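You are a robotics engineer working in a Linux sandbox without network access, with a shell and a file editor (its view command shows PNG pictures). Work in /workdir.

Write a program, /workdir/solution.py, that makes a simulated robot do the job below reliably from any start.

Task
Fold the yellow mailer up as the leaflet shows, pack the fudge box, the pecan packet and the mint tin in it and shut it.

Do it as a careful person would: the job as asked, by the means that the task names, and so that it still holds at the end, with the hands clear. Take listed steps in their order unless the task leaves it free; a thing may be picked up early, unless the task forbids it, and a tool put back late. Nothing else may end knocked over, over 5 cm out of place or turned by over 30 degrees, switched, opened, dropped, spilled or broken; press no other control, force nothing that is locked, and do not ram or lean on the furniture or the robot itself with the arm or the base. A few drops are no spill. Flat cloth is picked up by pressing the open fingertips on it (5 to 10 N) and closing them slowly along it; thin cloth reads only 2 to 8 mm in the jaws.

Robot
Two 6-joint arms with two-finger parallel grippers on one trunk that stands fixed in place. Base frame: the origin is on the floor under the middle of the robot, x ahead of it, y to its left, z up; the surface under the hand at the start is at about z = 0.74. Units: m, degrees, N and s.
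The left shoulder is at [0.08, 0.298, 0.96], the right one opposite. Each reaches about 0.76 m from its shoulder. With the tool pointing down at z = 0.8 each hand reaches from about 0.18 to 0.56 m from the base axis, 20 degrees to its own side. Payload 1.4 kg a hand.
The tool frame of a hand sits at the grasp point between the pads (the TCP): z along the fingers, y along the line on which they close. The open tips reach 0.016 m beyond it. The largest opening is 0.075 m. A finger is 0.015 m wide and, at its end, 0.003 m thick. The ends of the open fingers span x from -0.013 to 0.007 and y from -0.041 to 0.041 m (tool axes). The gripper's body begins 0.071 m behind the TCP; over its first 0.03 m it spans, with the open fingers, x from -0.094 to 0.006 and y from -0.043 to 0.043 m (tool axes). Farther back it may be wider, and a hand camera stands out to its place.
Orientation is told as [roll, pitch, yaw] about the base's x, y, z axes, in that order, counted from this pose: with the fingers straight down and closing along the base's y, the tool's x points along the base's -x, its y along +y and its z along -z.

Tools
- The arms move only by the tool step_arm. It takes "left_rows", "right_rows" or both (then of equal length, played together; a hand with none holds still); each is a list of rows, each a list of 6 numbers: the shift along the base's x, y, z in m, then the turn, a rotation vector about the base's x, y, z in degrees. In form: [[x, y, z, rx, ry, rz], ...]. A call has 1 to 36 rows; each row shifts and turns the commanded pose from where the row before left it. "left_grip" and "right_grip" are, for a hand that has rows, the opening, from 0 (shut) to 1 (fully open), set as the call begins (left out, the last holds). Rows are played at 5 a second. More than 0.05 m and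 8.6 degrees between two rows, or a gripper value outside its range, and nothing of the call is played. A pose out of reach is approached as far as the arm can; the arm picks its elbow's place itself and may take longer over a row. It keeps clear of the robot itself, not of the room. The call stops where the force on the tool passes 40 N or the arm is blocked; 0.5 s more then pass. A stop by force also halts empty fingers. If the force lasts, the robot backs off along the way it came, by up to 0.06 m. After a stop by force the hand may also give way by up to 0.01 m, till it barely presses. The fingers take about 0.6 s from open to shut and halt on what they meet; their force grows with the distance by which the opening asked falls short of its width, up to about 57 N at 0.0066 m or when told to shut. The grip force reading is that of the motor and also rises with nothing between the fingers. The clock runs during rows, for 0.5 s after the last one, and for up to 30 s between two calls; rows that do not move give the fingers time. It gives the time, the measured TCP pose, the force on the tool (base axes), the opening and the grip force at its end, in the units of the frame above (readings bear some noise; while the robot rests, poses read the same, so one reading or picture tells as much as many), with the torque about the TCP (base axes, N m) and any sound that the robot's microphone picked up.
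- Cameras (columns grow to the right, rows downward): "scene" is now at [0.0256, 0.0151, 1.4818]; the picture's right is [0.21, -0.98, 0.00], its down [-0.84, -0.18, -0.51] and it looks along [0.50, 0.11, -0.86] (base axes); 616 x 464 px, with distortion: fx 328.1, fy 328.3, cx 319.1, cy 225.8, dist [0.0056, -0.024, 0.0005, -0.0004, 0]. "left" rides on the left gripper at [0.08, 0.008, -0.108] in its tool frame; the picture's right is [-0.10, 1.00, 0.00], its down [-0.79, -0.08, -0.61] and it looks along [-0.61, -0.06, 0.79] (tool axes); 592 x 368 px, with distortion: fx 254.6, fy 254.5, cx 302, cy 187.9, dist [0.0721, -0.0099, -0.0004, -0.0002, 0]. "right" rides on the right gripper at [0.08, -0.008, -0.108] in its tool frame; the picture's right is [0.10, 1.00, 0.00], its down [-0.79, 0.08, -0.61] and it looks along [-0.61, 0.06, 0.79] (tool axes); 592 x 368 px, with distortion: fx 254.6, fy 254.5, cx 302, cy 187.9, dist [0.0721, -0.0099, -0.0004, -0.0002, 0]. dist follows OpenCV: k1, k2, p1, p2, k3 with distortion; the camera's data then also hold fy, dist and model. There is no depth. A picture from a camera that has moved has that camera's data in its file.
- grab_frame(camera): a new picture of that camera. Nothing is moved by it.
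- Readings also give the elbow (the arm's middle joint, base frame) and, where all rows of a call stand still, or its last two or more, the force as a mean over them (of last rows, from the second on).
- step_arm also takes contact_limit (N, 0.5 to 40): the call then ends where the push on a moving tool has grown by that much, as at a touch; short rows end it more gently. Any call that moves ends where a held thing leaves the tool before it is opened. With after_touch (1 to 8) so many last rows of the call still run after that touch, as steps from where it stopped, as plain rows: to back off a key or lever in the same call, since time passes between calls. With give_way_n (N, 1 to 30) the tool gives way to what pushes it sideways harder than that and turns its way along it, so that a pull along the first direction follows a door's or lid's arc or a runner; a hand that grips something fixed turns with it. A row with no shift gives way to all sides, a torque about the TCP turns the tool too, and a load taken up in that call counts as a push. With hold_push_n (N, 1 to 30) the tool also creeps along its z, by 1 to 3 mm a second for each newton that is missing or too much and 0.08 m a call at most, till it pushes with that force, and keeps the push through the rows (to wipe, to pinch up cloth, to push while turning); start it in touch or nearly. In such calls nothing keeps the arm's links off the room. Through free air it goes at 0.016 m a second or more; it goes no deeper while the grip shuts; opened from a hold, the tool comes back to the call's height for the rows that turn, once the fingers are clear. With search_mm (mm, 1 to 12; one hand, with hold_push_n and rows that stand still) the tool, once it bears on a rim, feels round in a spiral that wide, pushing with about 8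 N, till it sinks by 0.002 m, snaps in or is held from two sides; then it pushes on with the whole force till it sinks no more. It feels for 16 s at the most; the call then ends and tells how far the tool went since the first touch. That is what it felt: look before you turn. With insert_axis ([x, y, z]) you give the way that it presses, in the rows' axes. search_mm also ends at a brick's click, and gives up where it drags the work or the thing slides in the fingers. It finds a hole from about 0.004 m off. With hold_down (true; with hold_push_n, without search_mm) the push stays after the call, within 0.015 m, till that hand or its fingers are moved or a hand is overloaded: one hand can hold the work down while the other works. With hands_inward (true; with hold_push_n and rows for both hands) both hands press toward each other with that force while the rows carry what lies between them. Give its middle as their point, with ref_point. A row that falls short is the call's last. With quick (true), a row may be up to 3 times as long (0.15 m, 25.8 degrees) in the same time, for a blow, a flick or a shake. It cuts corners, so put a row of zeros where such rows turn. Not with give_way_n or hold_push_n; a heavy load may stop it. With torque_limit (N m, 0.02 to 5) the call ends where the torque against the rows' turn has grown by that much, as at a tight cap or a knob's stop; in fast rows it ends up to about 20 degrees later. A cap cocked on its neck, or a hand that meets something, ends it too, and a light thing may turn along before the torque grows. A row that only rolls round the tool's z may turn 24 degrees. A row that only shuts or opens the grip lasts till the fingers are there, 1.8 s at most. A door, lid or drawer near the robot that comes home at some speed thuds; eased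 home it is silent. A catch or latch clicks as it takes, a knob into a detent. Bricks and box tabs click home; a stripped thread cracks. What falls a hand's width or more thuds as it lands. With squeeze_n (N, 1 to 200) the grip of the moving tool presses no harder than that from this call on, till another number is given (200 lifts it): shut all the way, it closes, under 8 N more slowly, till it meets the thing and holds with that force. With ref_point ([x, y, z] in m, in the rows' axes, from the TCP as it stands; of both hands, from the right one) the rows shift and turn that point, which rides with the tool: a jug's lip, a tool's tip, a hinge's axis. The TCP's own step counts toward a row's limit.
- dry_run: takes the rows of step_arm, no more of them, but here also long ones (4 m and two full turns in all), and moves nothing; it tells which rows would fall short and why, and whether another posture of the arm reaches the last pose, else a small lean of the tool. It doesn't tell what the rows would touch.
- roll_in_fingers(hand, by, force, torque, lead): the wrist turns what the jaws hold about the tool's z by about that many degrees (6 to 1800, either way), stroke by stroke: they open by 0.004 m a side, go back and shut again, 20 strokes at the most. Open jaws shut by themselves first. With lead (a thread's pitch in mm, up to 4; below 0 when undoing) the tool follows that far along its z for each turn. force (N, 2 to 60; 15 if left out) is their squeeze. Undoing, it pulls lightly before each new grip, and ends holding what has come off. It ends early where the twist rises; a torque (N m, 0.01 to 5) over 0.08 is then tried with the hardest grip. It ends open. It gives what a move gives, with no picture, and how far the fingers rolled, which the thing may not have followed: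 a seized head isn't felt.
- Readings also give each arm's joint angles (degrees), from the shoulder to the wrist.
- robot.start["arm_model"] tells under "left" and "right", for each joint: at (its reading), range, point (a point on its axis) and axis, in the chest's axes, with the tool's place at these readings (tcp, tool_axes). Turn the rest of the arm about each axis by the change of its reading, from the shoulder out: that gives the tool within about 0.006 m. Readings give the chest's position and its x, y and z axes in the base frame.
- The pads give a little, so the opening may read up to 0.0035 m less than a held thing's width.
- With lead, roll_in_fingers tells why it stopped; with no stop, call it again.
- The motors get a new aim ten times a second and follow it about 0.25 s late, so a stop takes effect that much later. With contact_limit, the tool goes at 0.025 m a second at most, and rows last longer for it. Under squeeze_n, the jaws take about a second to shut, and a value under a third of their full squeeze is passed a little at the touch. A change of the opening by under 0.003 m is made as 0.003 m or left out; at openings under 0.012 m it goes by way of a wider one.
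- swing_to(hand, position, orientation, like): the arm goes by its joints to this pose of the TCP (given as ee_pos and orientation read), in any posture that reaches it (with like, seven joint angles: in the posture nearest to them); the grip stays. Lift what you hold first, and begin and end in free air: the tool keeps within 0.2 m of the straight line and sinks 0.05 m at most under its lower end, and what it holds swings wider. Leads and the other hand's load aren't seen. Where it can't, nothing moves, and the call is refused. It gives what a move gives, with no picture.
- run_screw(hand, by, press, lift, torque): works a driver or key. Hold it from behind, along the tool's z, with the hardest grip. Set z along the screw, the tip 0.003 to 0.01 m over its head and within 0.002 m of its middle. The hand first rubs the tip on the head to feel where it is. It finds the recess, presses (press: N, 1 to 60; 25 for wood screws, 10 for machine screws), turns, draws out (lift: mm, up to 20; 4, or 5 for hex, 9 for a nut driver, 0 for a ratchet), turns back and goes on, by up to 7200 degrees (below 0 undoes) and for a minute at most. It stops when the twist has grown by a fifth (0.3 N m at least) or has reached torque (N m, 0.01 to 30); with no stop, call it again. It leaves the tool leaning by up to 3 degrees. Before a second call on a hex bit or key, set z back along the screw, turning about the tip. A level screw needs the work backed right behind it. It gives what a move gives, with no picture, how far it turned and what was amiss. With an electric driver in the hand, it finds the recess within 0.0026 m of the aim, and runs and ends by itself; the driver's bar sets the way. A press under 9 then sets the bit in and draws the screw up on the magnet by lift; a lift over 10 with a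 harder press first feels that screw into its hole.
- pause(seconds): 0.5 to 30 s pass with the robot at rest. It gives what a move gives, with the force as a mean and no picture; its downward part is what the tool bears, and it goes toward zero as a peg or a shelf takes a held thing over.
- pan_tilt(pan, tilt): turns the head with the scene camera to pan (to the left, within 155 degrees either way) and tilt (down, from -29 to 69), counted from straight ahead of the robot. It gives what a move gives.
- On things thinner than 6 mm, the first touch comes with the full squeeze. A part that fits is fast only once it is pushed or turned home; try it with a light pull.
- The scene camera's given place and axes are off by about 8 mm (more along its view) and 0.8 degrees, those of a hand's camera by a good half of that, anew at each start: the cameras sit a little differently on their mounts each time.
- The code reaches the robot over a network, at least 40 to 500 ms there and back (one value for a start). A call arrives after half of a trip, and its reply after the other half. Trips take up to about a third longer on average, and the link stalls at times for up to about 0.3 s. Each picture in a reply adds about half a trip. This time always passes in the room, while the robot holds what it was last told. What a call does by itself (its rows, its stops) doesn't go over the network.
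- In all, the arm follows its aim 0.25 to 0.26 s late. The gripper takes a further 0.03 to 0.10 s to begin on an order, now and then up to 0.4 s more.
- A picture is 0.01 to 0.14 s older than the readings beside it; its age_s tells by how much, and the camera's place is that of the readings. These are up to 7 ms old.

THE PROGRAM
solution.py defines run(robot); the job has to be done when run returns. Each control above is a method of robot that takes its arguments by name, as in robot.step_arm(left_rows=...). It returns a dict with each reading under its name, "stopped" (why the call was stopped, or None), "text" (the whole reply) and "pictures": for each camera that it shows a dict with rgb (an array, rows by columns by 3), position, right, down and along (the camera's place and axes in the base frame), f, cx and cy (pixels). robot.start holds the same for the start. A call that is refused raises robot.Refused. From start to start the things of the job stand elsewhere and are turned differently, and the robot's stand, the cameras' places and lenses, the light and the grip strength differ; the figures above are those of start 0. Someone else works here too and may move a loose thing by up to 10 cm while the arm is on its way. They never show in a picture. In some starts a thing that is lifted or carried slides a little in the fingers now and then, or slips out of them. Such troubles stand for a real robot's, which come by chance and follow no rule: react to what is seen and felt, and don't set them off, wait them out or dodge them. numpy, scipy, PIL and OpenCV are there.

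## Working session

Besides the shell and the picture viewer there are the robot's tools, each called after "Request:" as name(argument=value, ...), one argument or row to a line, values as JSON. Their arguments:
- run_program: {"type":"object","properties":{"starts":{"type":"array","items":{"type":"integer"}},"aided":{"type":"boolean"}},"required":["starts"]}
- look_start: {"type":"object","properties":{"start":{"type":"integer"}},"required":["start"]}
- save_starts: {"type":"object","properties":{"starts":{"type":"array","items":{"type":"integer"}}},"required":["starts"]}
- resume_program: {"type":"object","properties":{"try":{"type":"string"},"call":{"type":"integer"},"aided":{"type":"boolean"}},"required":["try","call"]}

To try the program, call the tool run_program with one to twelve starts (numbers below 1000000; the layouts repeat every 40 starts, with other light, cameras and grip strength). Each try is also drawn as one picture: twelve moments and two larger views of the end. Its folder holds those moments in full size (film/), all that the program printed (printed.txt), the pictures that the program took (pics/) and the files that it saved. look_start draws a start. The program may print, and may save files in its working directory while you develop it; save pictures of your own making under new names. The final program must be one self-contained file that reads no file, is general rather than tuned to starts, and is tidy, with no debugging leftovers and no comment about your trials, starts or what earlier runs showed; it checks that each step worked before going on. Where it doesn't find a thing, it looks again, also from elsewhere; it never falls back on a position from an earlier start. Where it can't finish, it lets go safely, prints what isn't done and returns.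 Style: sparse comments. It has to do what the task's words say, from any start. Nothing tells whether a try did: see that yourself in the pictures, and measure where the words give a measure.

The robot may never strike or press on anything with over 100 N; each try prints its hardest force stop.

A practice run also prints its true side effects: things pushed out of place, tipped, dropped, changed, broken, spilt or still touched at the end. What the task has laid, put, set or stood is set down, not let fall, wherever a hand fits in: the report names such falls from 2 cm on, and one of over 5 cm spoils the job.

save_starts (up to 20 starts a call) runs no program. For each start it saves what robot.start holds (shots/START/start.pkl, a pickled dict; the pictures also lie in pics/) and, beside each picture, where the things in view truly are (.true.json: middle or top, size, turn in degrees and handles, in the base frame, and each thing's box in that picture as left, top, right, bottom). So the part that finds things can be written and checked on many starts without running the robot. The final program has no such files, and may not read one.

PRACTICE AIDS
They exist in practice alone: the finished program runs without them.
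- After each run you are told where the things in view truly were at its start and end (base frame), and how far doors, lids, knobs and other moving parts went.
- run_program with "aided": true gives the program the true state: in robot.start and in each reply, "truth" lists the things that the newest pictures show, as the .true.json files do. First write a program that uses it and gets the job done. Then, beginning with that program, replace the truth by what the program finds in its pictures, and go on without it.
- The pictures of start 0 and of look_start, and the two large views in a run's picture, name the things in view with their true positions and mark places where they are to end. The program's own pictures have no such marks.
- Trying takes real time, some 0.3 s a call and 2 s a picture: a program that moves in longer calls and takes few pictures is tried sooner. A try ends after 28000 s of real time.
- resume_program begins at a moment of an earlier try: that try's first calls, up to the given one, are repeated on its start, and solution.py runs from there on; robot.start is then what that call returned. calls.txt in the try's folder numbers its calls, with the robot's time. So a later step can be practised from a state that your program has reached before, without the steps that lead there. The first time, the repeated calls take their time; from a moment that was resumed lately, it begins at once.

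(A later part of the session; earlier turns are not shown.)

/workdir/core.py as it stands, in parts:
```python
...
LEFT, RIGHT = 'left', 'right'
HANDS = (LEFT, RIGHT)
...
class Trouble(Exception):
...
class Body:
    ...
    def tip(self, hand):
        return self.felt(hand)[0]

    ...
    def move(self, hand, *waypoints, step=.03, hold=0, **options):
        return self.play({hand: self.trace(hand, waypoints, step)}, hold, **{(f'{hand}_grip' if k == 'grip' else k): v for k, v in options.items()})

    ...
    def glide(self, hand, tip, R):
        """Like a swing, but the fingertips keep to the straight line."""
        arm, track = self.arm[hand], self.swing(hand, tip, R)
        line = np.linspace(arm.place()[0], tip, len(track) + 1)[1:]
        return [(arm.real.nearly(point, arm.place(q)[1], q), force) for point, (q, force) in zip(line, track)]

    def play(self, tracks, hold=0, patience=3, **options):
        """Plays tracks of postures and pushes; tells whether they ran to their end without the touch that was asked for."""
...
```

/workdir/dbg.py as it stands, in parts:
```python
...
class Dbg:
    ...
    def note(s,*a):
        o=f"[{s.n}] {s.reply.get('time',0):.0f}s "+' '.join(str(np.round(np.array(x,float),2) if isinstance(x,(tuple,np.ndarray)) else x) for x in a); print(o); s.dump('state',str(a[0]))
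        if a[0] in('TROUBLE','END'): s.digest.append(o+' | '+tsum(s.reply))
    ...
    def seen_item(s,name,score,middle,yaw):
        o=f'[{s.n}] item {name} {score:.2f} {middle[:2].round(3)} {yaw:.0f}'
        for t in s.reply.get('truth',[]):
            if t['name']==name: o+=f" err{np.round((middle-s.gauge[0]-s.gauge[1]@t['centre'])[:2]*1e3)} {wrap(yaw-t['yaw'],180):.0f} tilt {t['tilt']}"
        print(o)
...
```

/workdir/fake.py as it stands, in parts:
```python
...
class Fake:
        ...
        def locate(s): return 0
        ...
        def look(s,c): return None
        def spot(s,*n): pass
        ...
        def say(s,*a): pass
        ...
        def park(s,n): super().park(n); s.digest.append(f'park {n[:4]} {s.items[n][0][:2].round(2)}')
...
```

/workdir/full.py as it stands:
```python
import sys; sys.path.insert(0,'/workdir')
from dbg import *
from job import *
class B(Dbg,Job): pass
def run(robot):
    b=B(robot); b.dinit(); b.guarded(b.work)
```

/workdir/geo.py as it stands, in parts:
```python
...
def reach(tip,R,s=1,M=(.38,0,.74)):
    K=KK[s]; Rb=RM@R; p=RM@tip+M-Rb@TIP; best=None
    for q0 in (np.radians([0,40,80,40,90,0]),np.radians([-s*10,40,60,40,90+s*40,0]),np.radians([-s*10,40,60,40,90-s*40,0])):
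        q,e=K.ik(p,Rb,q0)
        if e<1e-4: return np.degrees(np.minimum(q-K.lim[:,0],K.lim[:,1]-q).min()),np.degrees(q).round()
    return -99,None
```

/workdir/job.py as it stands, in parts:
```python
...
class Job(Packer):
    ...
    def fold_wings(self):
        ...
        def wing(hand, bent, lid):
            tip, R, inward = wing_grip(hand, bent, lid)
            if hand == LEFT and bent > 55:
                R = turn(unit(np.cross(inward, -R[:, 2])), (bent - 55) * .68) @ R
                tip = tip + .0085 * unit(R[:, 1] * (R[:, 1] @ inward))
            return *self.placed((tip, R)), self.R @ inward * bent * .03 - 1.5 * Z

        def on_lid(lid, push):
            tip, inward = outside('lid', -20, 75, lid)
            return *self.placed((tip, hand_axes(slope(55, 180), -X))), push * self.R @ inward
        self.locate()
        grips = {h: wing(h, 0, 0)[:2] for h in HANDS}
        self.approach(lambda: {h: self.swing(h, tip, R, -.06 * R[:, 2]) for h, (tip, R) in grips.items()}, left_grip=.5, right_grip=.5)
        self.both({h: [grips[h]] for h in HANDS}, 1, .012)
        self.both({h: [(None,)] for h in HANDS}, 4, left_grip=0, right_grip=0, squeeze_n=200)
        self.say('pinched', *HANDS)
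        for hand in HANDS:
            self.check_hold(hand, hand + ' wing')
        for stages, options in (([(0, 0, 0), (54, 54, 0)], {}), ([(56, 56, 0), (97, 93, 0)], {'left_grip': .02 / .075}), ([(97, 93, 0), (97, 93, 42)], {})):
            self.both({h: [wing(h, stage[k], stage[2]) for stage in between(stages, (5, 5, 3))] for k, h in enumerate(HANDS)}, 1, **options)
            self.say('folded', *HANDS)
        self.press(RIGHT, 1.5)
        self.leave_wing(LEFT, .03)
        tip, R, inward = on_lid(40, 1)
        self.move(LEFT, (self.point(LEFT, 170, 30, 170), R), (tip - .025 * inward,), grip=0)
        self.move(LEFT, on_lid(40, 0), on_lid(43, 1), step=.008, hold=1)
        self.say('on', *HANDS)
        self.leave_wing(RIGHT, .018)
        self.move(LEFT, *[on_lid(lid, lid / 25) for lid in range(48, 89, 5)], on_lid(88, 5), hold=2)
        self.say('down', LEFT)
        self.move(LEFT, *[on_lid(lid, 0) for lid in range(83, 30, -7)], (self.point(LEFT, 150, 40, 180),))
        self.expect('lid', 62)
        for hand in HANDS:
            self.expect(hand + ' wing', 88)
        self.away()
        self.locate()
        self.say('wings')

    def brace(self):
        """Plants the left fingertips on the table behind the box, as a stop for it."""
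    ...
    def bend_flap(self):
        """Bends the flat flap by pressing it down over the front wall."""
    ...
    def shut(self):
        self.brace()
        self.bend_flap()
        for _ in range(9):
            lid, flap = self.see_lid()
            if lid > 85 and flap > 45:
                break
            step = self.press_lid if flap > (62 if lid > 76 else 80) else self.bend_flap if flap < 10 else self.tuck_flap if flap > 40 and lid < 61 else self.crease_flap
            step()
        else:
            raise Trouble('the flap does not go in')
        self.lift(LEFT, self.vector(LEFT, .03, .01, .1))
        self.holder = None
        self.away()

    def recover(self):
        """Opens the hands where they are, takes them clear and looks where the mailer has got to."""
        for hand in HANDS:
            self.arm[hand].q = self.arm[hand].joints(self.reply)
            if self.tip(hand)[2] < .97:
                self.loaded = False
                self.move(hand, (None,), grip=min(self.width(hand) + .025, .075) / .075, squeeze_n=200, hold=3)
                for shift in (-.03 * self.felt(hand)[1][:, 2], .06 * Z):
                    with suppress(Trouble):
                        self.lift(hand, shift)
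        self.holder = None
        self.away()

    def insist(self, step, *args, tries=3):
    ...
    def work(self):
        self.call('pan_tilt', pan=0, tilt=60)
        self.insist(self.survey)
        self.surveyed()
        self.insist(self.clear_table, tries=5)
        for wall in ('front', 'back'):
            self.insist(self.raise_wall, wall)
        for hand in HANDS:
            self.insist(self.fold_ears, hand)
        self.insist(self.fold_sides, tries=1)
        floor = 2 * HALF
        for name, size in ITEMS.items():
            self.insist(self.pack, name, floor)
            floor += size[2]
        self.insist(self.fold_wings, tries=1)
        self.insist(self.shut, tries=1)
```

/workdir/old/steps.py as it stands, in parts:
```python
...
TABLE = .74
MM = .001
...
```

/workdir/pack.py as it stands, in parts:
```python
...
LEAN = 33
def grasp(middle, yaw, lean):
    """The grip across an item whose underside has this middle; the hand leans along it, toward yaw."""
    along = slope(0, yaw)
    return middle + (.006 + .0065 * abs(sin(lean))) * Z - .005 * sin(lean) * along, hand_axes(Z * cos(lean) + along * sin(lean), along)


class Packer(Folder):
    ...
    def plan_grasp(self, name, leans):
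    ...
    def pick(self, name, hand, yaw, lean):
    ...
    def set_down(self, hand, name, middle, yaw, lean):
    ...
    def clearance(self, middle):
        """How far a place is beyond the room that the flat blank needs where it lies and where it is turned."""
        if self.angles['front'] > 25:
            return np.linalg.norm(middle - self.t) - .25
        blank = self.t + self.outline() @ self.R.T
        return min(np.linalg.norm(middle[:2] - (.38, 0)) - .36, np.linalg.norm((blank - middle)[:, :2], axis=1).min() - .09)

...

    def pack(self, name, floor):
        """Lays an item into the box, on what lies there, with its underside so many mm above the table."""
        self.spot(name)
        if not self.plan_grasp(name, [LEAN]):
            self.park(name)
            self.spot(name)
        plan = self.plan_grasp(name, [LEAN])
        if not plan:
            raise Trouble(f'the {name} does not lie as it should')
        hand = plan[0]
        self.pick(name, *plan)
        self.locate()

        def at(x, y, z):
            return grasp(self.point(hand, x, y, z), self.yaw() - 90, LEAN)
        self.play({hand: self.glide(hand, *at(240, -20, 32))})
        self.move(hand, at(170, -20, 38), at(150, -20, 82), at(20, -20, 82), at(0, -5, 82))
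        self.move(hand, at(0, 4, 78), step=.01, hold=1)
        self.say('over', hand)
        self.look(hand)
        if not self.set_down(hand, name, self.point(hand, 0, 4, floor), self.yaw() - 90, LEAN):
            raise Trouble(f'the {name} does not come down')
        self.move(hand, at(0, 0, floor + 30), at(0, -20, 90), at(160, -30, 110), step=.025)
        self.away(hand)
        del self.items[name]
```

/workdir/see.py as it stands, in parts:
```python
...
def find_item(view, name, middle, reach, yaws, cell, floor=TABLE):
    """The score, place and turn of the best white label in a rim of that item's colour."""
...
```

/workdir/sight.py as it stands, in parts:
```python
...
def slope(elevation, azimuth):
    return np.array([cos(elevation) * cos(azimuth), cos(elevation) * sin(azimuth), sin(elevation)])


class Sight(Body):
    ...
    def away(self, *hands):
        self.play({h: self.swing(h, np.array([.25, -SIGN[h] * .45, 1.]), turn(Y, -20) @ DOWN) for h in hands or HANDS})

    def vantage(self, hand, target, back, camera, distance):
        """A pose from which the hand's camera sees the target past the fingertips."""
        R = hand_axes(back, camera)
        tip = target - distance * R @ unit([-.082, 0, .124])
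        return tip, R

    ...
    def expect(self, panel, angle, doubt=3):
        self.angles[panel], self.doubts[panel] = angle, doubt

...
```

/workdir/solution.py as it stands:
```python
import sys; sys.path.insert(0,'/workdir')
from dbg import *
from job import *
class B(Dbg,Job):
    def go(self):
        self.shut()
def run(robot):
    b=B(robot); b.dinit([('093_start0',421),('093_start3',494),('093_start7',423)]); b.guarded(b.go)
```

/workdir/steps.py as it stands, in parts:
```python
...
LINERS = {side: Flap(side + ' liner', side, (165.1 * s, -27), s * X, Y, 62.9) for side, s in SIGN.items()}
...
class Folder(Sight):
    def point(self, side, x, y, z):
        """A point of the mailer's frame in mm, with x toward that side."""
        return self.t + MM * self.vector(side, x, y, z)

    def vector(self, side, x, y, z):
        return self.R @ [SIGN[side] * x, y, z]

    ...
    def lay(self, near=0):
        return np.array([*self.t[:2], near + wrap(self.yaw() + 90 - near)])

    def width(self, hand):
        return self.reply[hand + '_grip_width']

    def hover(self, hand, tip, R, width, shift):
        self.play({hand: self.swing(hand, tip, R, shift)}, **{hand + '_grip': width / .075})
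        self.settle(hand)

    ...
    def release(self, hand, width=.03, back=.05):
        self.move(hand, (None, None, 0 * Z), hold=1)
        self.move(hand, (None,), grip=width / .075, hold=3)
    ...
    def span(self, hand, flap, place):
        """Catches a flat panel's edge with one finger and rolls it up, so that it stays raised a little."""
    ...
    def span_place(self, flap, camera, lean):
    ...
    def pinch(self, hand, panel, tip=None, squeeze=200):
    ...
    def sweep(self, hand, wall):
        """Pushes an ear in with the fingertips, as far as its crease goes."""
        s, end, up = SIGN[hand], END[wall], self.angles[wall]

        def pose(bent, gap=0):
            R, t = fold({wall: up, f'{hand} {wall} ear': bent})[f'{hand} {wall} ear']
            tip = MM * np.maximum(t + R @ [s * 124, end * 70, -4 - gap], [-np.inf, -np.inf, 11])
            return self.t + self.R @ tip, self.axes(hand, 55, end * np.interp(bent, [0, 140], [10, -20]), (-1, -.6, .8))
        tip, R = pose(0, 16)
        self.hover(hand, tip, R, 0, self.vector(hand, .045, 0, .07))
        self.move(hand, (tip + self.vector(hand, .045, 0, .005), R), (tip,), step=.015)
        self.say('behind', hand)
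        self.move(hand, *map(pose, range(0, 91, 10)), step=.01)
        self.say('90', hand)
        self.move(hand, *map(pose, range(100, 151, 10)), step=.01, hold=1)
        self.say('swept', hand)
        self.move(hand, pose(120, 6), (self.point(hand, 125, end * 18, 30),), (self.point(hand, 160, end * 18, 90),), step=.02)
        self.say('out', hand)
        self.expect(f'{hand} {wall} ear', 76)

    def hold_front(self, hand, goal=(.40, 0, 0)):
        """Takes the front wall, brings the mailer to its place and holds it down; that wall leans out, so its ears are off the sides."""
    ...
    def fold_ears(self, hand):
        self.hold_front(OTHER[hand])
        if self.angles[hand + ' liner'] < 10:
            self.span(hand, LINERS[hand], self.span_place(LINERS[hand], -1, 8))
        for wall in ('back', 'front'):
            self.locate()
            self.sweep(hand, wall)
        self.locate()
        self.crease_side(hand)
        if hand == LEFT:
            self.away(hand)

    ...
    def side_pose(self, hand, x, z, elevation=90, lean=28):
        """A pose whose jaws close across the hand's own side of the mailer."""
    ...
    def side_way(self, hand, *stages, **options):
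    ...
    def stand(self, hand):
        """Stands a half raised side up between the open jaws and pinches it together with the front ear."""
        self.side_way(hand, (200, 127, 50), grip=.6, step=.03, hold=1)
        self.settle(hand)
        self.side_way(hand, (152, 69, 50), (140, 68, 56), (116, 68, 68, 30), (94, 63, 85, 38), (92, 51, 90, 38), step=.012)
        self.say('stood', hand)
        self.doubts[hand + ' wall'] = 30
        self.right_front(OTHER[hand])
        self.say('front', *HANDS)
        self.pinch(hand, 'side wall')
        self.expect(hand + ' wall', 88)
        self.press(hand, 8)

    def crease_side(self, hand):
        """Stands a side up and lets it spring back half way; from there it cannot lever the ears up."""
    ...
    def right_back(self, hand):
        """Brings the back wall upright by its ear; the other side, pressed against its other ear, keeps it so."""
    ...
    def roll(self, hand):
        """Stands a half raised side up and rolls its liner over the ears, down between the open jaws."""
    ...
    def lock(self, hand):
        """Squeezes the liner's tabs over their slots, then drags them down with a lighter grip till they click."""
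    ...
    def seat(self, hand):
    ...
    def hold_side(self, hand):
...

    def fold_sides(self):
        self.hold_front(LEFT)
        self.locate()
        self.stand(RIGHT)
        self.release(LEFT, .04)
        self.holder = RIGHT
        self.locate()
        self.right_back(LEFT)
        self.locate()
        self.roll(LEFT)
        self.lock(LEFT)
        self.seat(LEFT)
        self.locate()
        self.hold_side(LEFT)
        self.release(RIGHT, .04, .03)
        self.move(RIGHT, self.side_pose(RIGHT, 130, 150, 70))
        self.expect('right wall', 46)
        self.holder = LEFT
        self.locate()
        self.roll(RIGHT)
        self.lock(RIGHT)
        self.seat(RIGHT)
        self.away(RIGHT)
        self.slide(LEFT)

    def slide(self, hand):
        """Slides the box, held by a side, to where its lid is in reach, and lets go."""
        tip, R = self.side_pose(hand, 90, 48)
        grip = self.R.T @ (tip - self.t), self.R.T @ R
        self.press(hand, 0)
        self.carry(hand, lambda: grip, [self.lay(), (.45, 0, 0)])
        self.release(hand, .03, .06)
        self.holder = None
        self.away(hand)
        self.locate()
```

View /workdir/tmp/m.png

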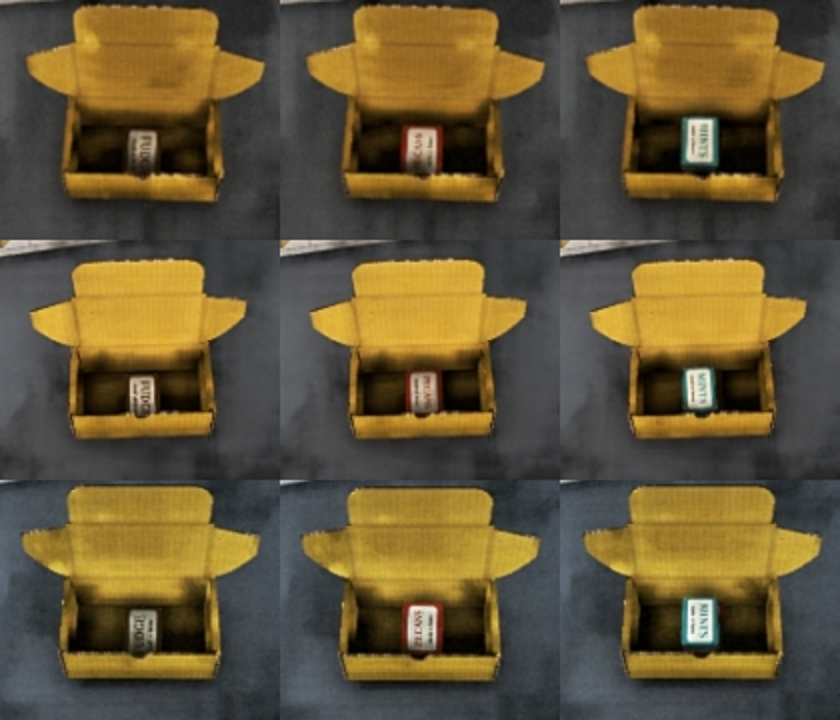

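```bash
cd /workdir && python3 - <<'E'
s=open('steps.py').read()
a=s.index("    def fold_sides(self):"); b=s.index("    def slide(self, hand):")
s=s[:a]+'''    def close_side(self, hand):
        for _ in range(3):
            self.locate()
            self.roll(hand)
            self.lock(hand)
            self.seat(hand)
            self.side_way(hand, (215, 150, 60), step=.03)
            self.doubts[hand + ' wall'] = 25
            self.locate()
            if self.angles[hand + ' wall'] > 75:
                return self.expect(hand + ' wall', 90, 1)
            self.note('TROUBLE', 'not locked', hand)
            for panel in ('rim', 'liner'):
                self.expect(f'{hand} {panel}', 55, 15)
        raise Trouble(f'the {hand} side does not lock')

    def fold_left_side(self):
        self.hold_front(LEFT)
        self.locate()
        self.stand(RIGHT)
        self.release(LEFT, .04)
        self.holder = RIGHT
        self.locate()
        self.right_back(LEFT)
        self.close_side(LEFT)

    def fold_right_side(self):
        self.hold_side(LEFT)
        if self.holder == RIGHT:
            self.release(RIGHT, .04, .03)
            self.move(RIGHT, self.side_pose(RIGHT, 130, 150, 70))
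            self.expect('right wall', 46, 10)
        self.holder = LEFT
        self.close_side(RIGHT)
        self.away(RIGHT)

    def centre(self):
        """Slides the box, held by a side, to where its lid is in reach."""
        x, y, yaw = self.lay()
        if self.holder or abs(x - .45) > .015 or abs(y) > .025 or abs(yaw) > 7:
            hand = self.holder or (LEFT if y > 0 else RIGHT)
            if not self.holder:
                self.hold_side(hand)
            self.slide(hand)

'''+s[b:]
s=s.replace('''        """Slides the box, held by a side, to where its lid is in reach, and lets go."""\n''','')
s=s.replace('''            self.locate()
            self.sweep(hand, wall)
        self.locate()
        self.crease_side(hand)
''','''            self.fold_ear(hand, wall)
        self.crease_side(hand)
''').replace('''            self.span(hand, LINERS[hand], self.span_place(LINERS[hand], -1, 8))
''','''            self.span(hand, LINERS[hand], self.span_place(LINERS[hand], -1, 8))
            self.locate()
''')
s=s.replace('''        self.expect(f'{hand} {wall} ear', 76)
''','''
    def fold_ear(self, hand, wall):
        ear = f'{hand} {wall} ear'
        for _ in range(3):
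            self.sweep(hand, wall)
            self.expect(ear, 76, 30)
            self.locate()
            if self.angles[ear] > 35:
                return self.expect(ear, 76)
            self.note('TROUBLE', 'ear', ear)
        raise Trouble(f'the {ear} does not stay in')
''')
s=s.replace('''        self.pinch(hand, 'side wall')
        self.expect(hand + ' wall', 88)''','''        self.pinch(hand, 'side wall')
        if self.width(hand) < .0036:
            raise Trouble(f'the {hand} front ear is not in the fingers')
        self.expect(hand + ' wall', 88)''')
open('steps.py','w').write(s)

s=open('pack.py').read()
a=s.index("    def pack(self, name, floor):")
s=s[:a]+'''    def packed(self, name, floor):
        score, middle, yaw = find_item(self.look('scene'), name, self.t, (26, 60), range(0, 180, 10), 2, TABLE + MM * floor)
        self.seen_item(name, score, middle, yaw)
        return score > .4

    def lay_in(self, name, floor):
        self.spot(name)
        if not self.plan_grasp(name, [LEAN]) or self.clearance(self.items[name][0]) < 0:
            self.park(name)
            self.spot(name)
        plan = self.plan_grasp(name, [LEAN])
        if not plan:
            raise Trouble(f'the {name} does not lie as it should')
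        hand, aim = plan[0], (105 - ITEMS[name][0]) / 4
        self.pick(name, *plan)
        self.locate()

        def at(x, y, z):
            return grasp(self.point(hand, x, y, z), self.yaw() - 90, LEAN)
        self.play({hand: self.glide(hand, *at(240, -20, 32))})
        self.move(hand, at(170, -20, 38), at(150, -20, 82), at(20, -20, 82), at(0, -5, 82))
        for y in (aim, aim + 8, aim - 8):
            self.move(hand, (*at(0, y, 78), 0 * Z), step=.01, hold=1)
            self.say('over', hand)
            if self.set_down(hand, name, self.point(hand, 0, y, floor), self.yaw() - 90, LEAN):
                break
        else:
            raise Trouble(f'the {name} does not come down')
        self.move(hand, at(0, 0, floor + 30), at(0, -20, 90), at(160, -30, 110), step=.025)
        self.away(hand)

    def pack(self, name, floor):
        """Lays an item into the box, on what lies there, with its underside so many mm above the table."""
        if not self.packed(name, floor):
            self.centre()
            self.lay_in(name, floor)
            self.locate()
            if not self.packed(name, floor):
                raise Trouble(f'the {name} is not in the box')
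        del self.items[name]
'''
open('pack.py','w').write(s)

s=open('job.py').read()
s=s.replace('''        self.locate()
        grips = {h: wing(h, 0, 0)[:2] for h in HANDS}
''','''        self.centre()
        start = [*[self.angles[h + ' wing'] for h in HANDS], self.angles['lid']]
        grips = {h: wing(h, start[k], start[2])[:2] for k, h in enumerate(HANDS)}
''')
s=s.replace('''        for stages, options in (([(0, 0, 0), (54, 54, 0)], {}),''','''        self.doubts.update({'left wing': 30, 'right wing': 30, 'lid': 20})
        for stages, options in (([start, (54, 54, 0)], {}),''')
s=s.replace('''        self.expect('lid', 62)
        for hand in HANDS:
            self.expect(hand + ' wing', 88)
        self.away()
        self.locate()
        self.say('wings')
''','''        self.expect('lid', 62, 10)
        for hand in HANDS:
            self.expect(hand + ' wing', 88, 30)
        self.away()
        self.locate()
        self.say('wings')
        for hand in HANDS:
            if self.angles[hand + ' wing'] < 55:
                raise Trouble(f'the {hand} wing is not in the box')
            self.expect(hand + ' wing', 88)
''')
s=s.replace('''        self.brace()
        self.bend_flap()
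        for _ in range(9):''','''        self.brace()
        if self.angles['flap'] < 10:
            self.bend_flap()
        for _ in range(9):''')
s=s.replace('''            if self.tip(hand)[2] < .97:
                self.loaded = False
''','''            if self.tip(hand)[2] < .97:
                loaded, self.loaded = self.loaded, False
                if loaded and self.width(hand) > .038 and self.reply[hand + '_gripper_force'] > 5:
                    with suppress(Trouble):
                        self.move(hand, ([*self.tip(hand)[:2], TABLE + .008], None, 0 * Z), step=.005, contact_limit=8)
''')
s=s.replace('''        self.insist(self.fold_sides, tries=1)
''','''        for step in (self.fold_left_side, self.fold_right_side, self.centre):
            self.insist(step)
''').replace("self.insist(self.pack, name, floor)","self.insist(self.pack, name, floor, tries=5)").replace("self.insist(self.fold_wings, tries=1)","self.insist(self.fold_wings)").replace("self.insist(self.shut, tries=1)","self.insist(self.shut)")
open('job.py','w').write(s)
E
cat fake.py | head -70; cp full.py solution.py; timeout 500 python3 fake.py 0 2>&1 | tail -5
```

```text
import pickle,numpy as np,json,glob
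from dev import *
class Fake:
    fake=True
    class Refused(Exception): pass
    def __init__(s,start=0):
        s.n=start; s.start=pickle.load(open(f'/workdir/shots/{start}/start.pkl','rb')); s.last=dict(s.start)
        s.K={h:Kin(s.start,h) for h in H}; s.q={h:s.K[h].q0.copy() for h in H}
        s.c={h:list(s.K[h].fk(s.q[h])) for h in H}; s.t=0; s.T={}; import core; s.C={h:core.Chain(s.start,h) for h in H}
        for f in glob.glob(f'/workdir/shots/{start}/pics/*.true.json'):
            for t in json.load(open(f))['things']: s.T[t['name']]=t
    def rep(s):
        r=dict(s.last); r['stopped']=None; r['text']='click'; r['time']=s.t
        for h in H:
            p,R=s.K[h].fk(s.q[h]); r[h+'_ee_pos']=list(p); r[h+'_orientation']=list(R2ori(R))
            a=np.zeros(7); a[J]=np.degrees(s.q[h]); r[h+'_joint angles']=list(a)
        s.last=r; return r
    def step_arm(s,**k):
        for h in H:
            if h+'_grip' in k:
                assert 0<=k[h+'_grip']<=1
                s.last[h+'_grip_width']=max(.003,.075*k[h+'_grip']); s.last[h+'_gripper_force']=5
            for row in k.get(h+'_rows',[]):
                s.c[h]=[s.c[h][0]+row[:3],Rot.from_rotvec(row[3:],degrees=True).as_matrix()@s.c[h][1]]
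                s.q[h]=s.C[h].solve(s.c[h][0]+s.c[h][1]@TIP,s.c[h][1],s.q[h])[0]
        s.t+=.5+.2*max(len(k.get(h+'_rows',[])) for h in H)
        return s.rep()
    def grab_frame(s,camera): return dict(pictures={camera:s.start['pictures'][camera]},text='')
    def swing_to(s,**k): s.t+=.9; return s.rep()
    def pause(s,seconds): s.t+=seconds; return s.rep()
    def pan_tilt(s,**k): return s.rep()
def blind(start,quiet=True):
    """The whole job with perfect, made-up perception: finds reach and code errors."""
    import job,pack,sight,dbg,io,contextlib,os
    from core import np,turn,Z
    f=Fake(start); os.chdir('/workdir/tmp')
    class B(dbg.Dbg,job.Job):
        def survey(s):
            s.away(); m=f.T['yellow mailer']; s.t,s.R=np.array([*m['centre'][:2],.74]),turn(Z,m['yaw'])
            x=FOOT[start]; s.foot=np.array([[x,-.1,.74],[x,.28,.74]]); s.leaflet=x-.02; s.edge=x-.46
            s.items={n:(np.array([*f.T[n]['centre'][:2],.74]),f.T[n]['yaw']) for n in pack.ITEMS if n in f.T}
        def locate(s): return 0
        def glance(s): return sight.Shape.__new__(type('S',(sight.Shape,),dict(t=s.t,yaw=s.yaw())))
        def look(s,c): return None
        def spot(s,*n): pass
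        def check_load(s,*a): pass
        def see_lid(s):
            s.hover('right',*s.vantage('right',s.point('right',40,-20,70),s.vector('right',*sight.slope(70,0)),s.vector('right',1,0,0),.14),.075,0); s.lids=getattr(s,'lids',0)+1; s.angles['lid'],s.angles['flap']=[(60,52),(68,100),(90,90)][s.lids-1]; return s.angles['lid'],s.angles['flap']
        def say(s,*a): pass
        def rake(s,n):
            super().rake(n); m,y=s.items[n]; w=(np.array([.42,np.sign(m[1])*.3,.74])-m); s.items[n]=m+w*min(1,.09/np.linalg.norm(w)),y; s.digest.append('rake '+n)
        def park(s,n): super().park(n); s.digest.append(f'park {n[:4]} {s.items[n][0][:2].round(2)}')
        def lead(s,w): super().lead(w); s.digest.append('lead')
    pack.find_item=lambda v,n,m,r,yaws,*a:(2,m,np.mean(yaws))
    b=B(f); b.dinit(); o=io.StringIO()
    with contextlib.redirect_stdout(o): b.guarded(b.work)
    if not quiet: print('\n'.join(l for l in o.getvalue().split('\n') if 'click' not in l))
    print(start,f'{f.t:.0f}s',b.n,'; '.join(x[:130] for x in b.digest if 'END' not in x))
FOOT=dict(enumerate([.72,.72,.7,.75,.69,.72,.73,.78,.7,.72,.74,.62,.76,.76,.7,.74,.72,.68,.68,.68,.7,.76,.7,.75,.74,.81,.76,.72,.74,.68,.66,.7,.64,.66,.69,.79,.68,.72,.7,.62]))
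if __name__=='__main__':
    import sys
    a=[int(x) for x in sys.argv[1:]] or range(40)
    for n in a: blind(n,len(a)>1)
[239] 476s TROUBLE fold_left_side the right front ear is not in the fingers stand | 
[239] FAILED Trouble('the right front ear is not in the fingers')
[239] 476s END 03:46:12 03:46:19 | 

0 476s 239 park mint [ 0.44 -0.38]; park peca [0.52 0.42]; lead; lead; lead; lead; [203] 413s TROUBLE fold_left_side the right front ear is not in the fingers stand | ; [221] 445s TROUBLE fold_left_side the right front ear is not in the fingers stand | ; [239] 476s TROUBLE fold_left_side the right front ear is not in the fingers stand | ; [239] FAILED Trouble('the right front ear is not in the fingers')
```

```bash
cd /workdir && sed -i "s/max(.003,.075/max(.005,.075/; s/        def say(s,\*a): pass/        def say(s,*a): pass\n        def packed(s,n,f): return n in s.__dict__.setdefault('laid',set()) or s.laid.add(n)/" fake.py && python3 - <<'E'
s=open('/workdir/fake.py').read()
a=s.index("            s.hover('right',*s.vantage"); b=s.index("s.lids=getattr")
s=s[:a]+"            tip,R=s.vantage('right',s.point('right',40,-20,70),s.vector('right',*sight.slope(70,0)),s.vector('right',1,0,0),.14); c=s.point('right',135,-130,170); s.play({'right':s.glide('right',c,R)}); s.move('right',(tip,),(c,)); "+s[b:]
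s=s.replace("[(60,52),(68,100),(90,90)]","[(70,20),(40,52),(68,100),(90,90)]")
open('/workdir/fake.py','w').write(s)
E
timeout 560 python3 fake.py 0 5 10 11 17 25 2>&1 | cut -c1-300
```

```text
0 858s 463 park mint [ 0.44 -0.38]; park peca [0.52 0.42]; lead; lead; lead; lead; park fudg [0.32 0.4 ]
5 843s 452 park fudg [0.32 0.38]; park peca [0.52 0.36]; lead; lead; lead; lead
10 861s 460 park peca [0.52 0.38]; park mint [ 0.46 -0.38]; lead; lead; lead; rake fudge box; park fudg [0.44 0.3 ]
11 817s 443 park fudg [0.32 0.38]; park peca [0.24 0.46]; lead; lead; park mint [ 0.3  -0.42]
17 778s 425 park mint [ 0.34 -0.38]; park fudg [0.28 0.46]; lead
25 884s 465 rake mint tin; park mint [ 0.53 -0.36]; rake pecan packet; rake pecan packet; park peca [0.47 0.38]; lead; lead; lead; rake fudge box; [362] 687s TROUBLE pack there is no room for the fudge box lay_in>park>park>berth | 
```

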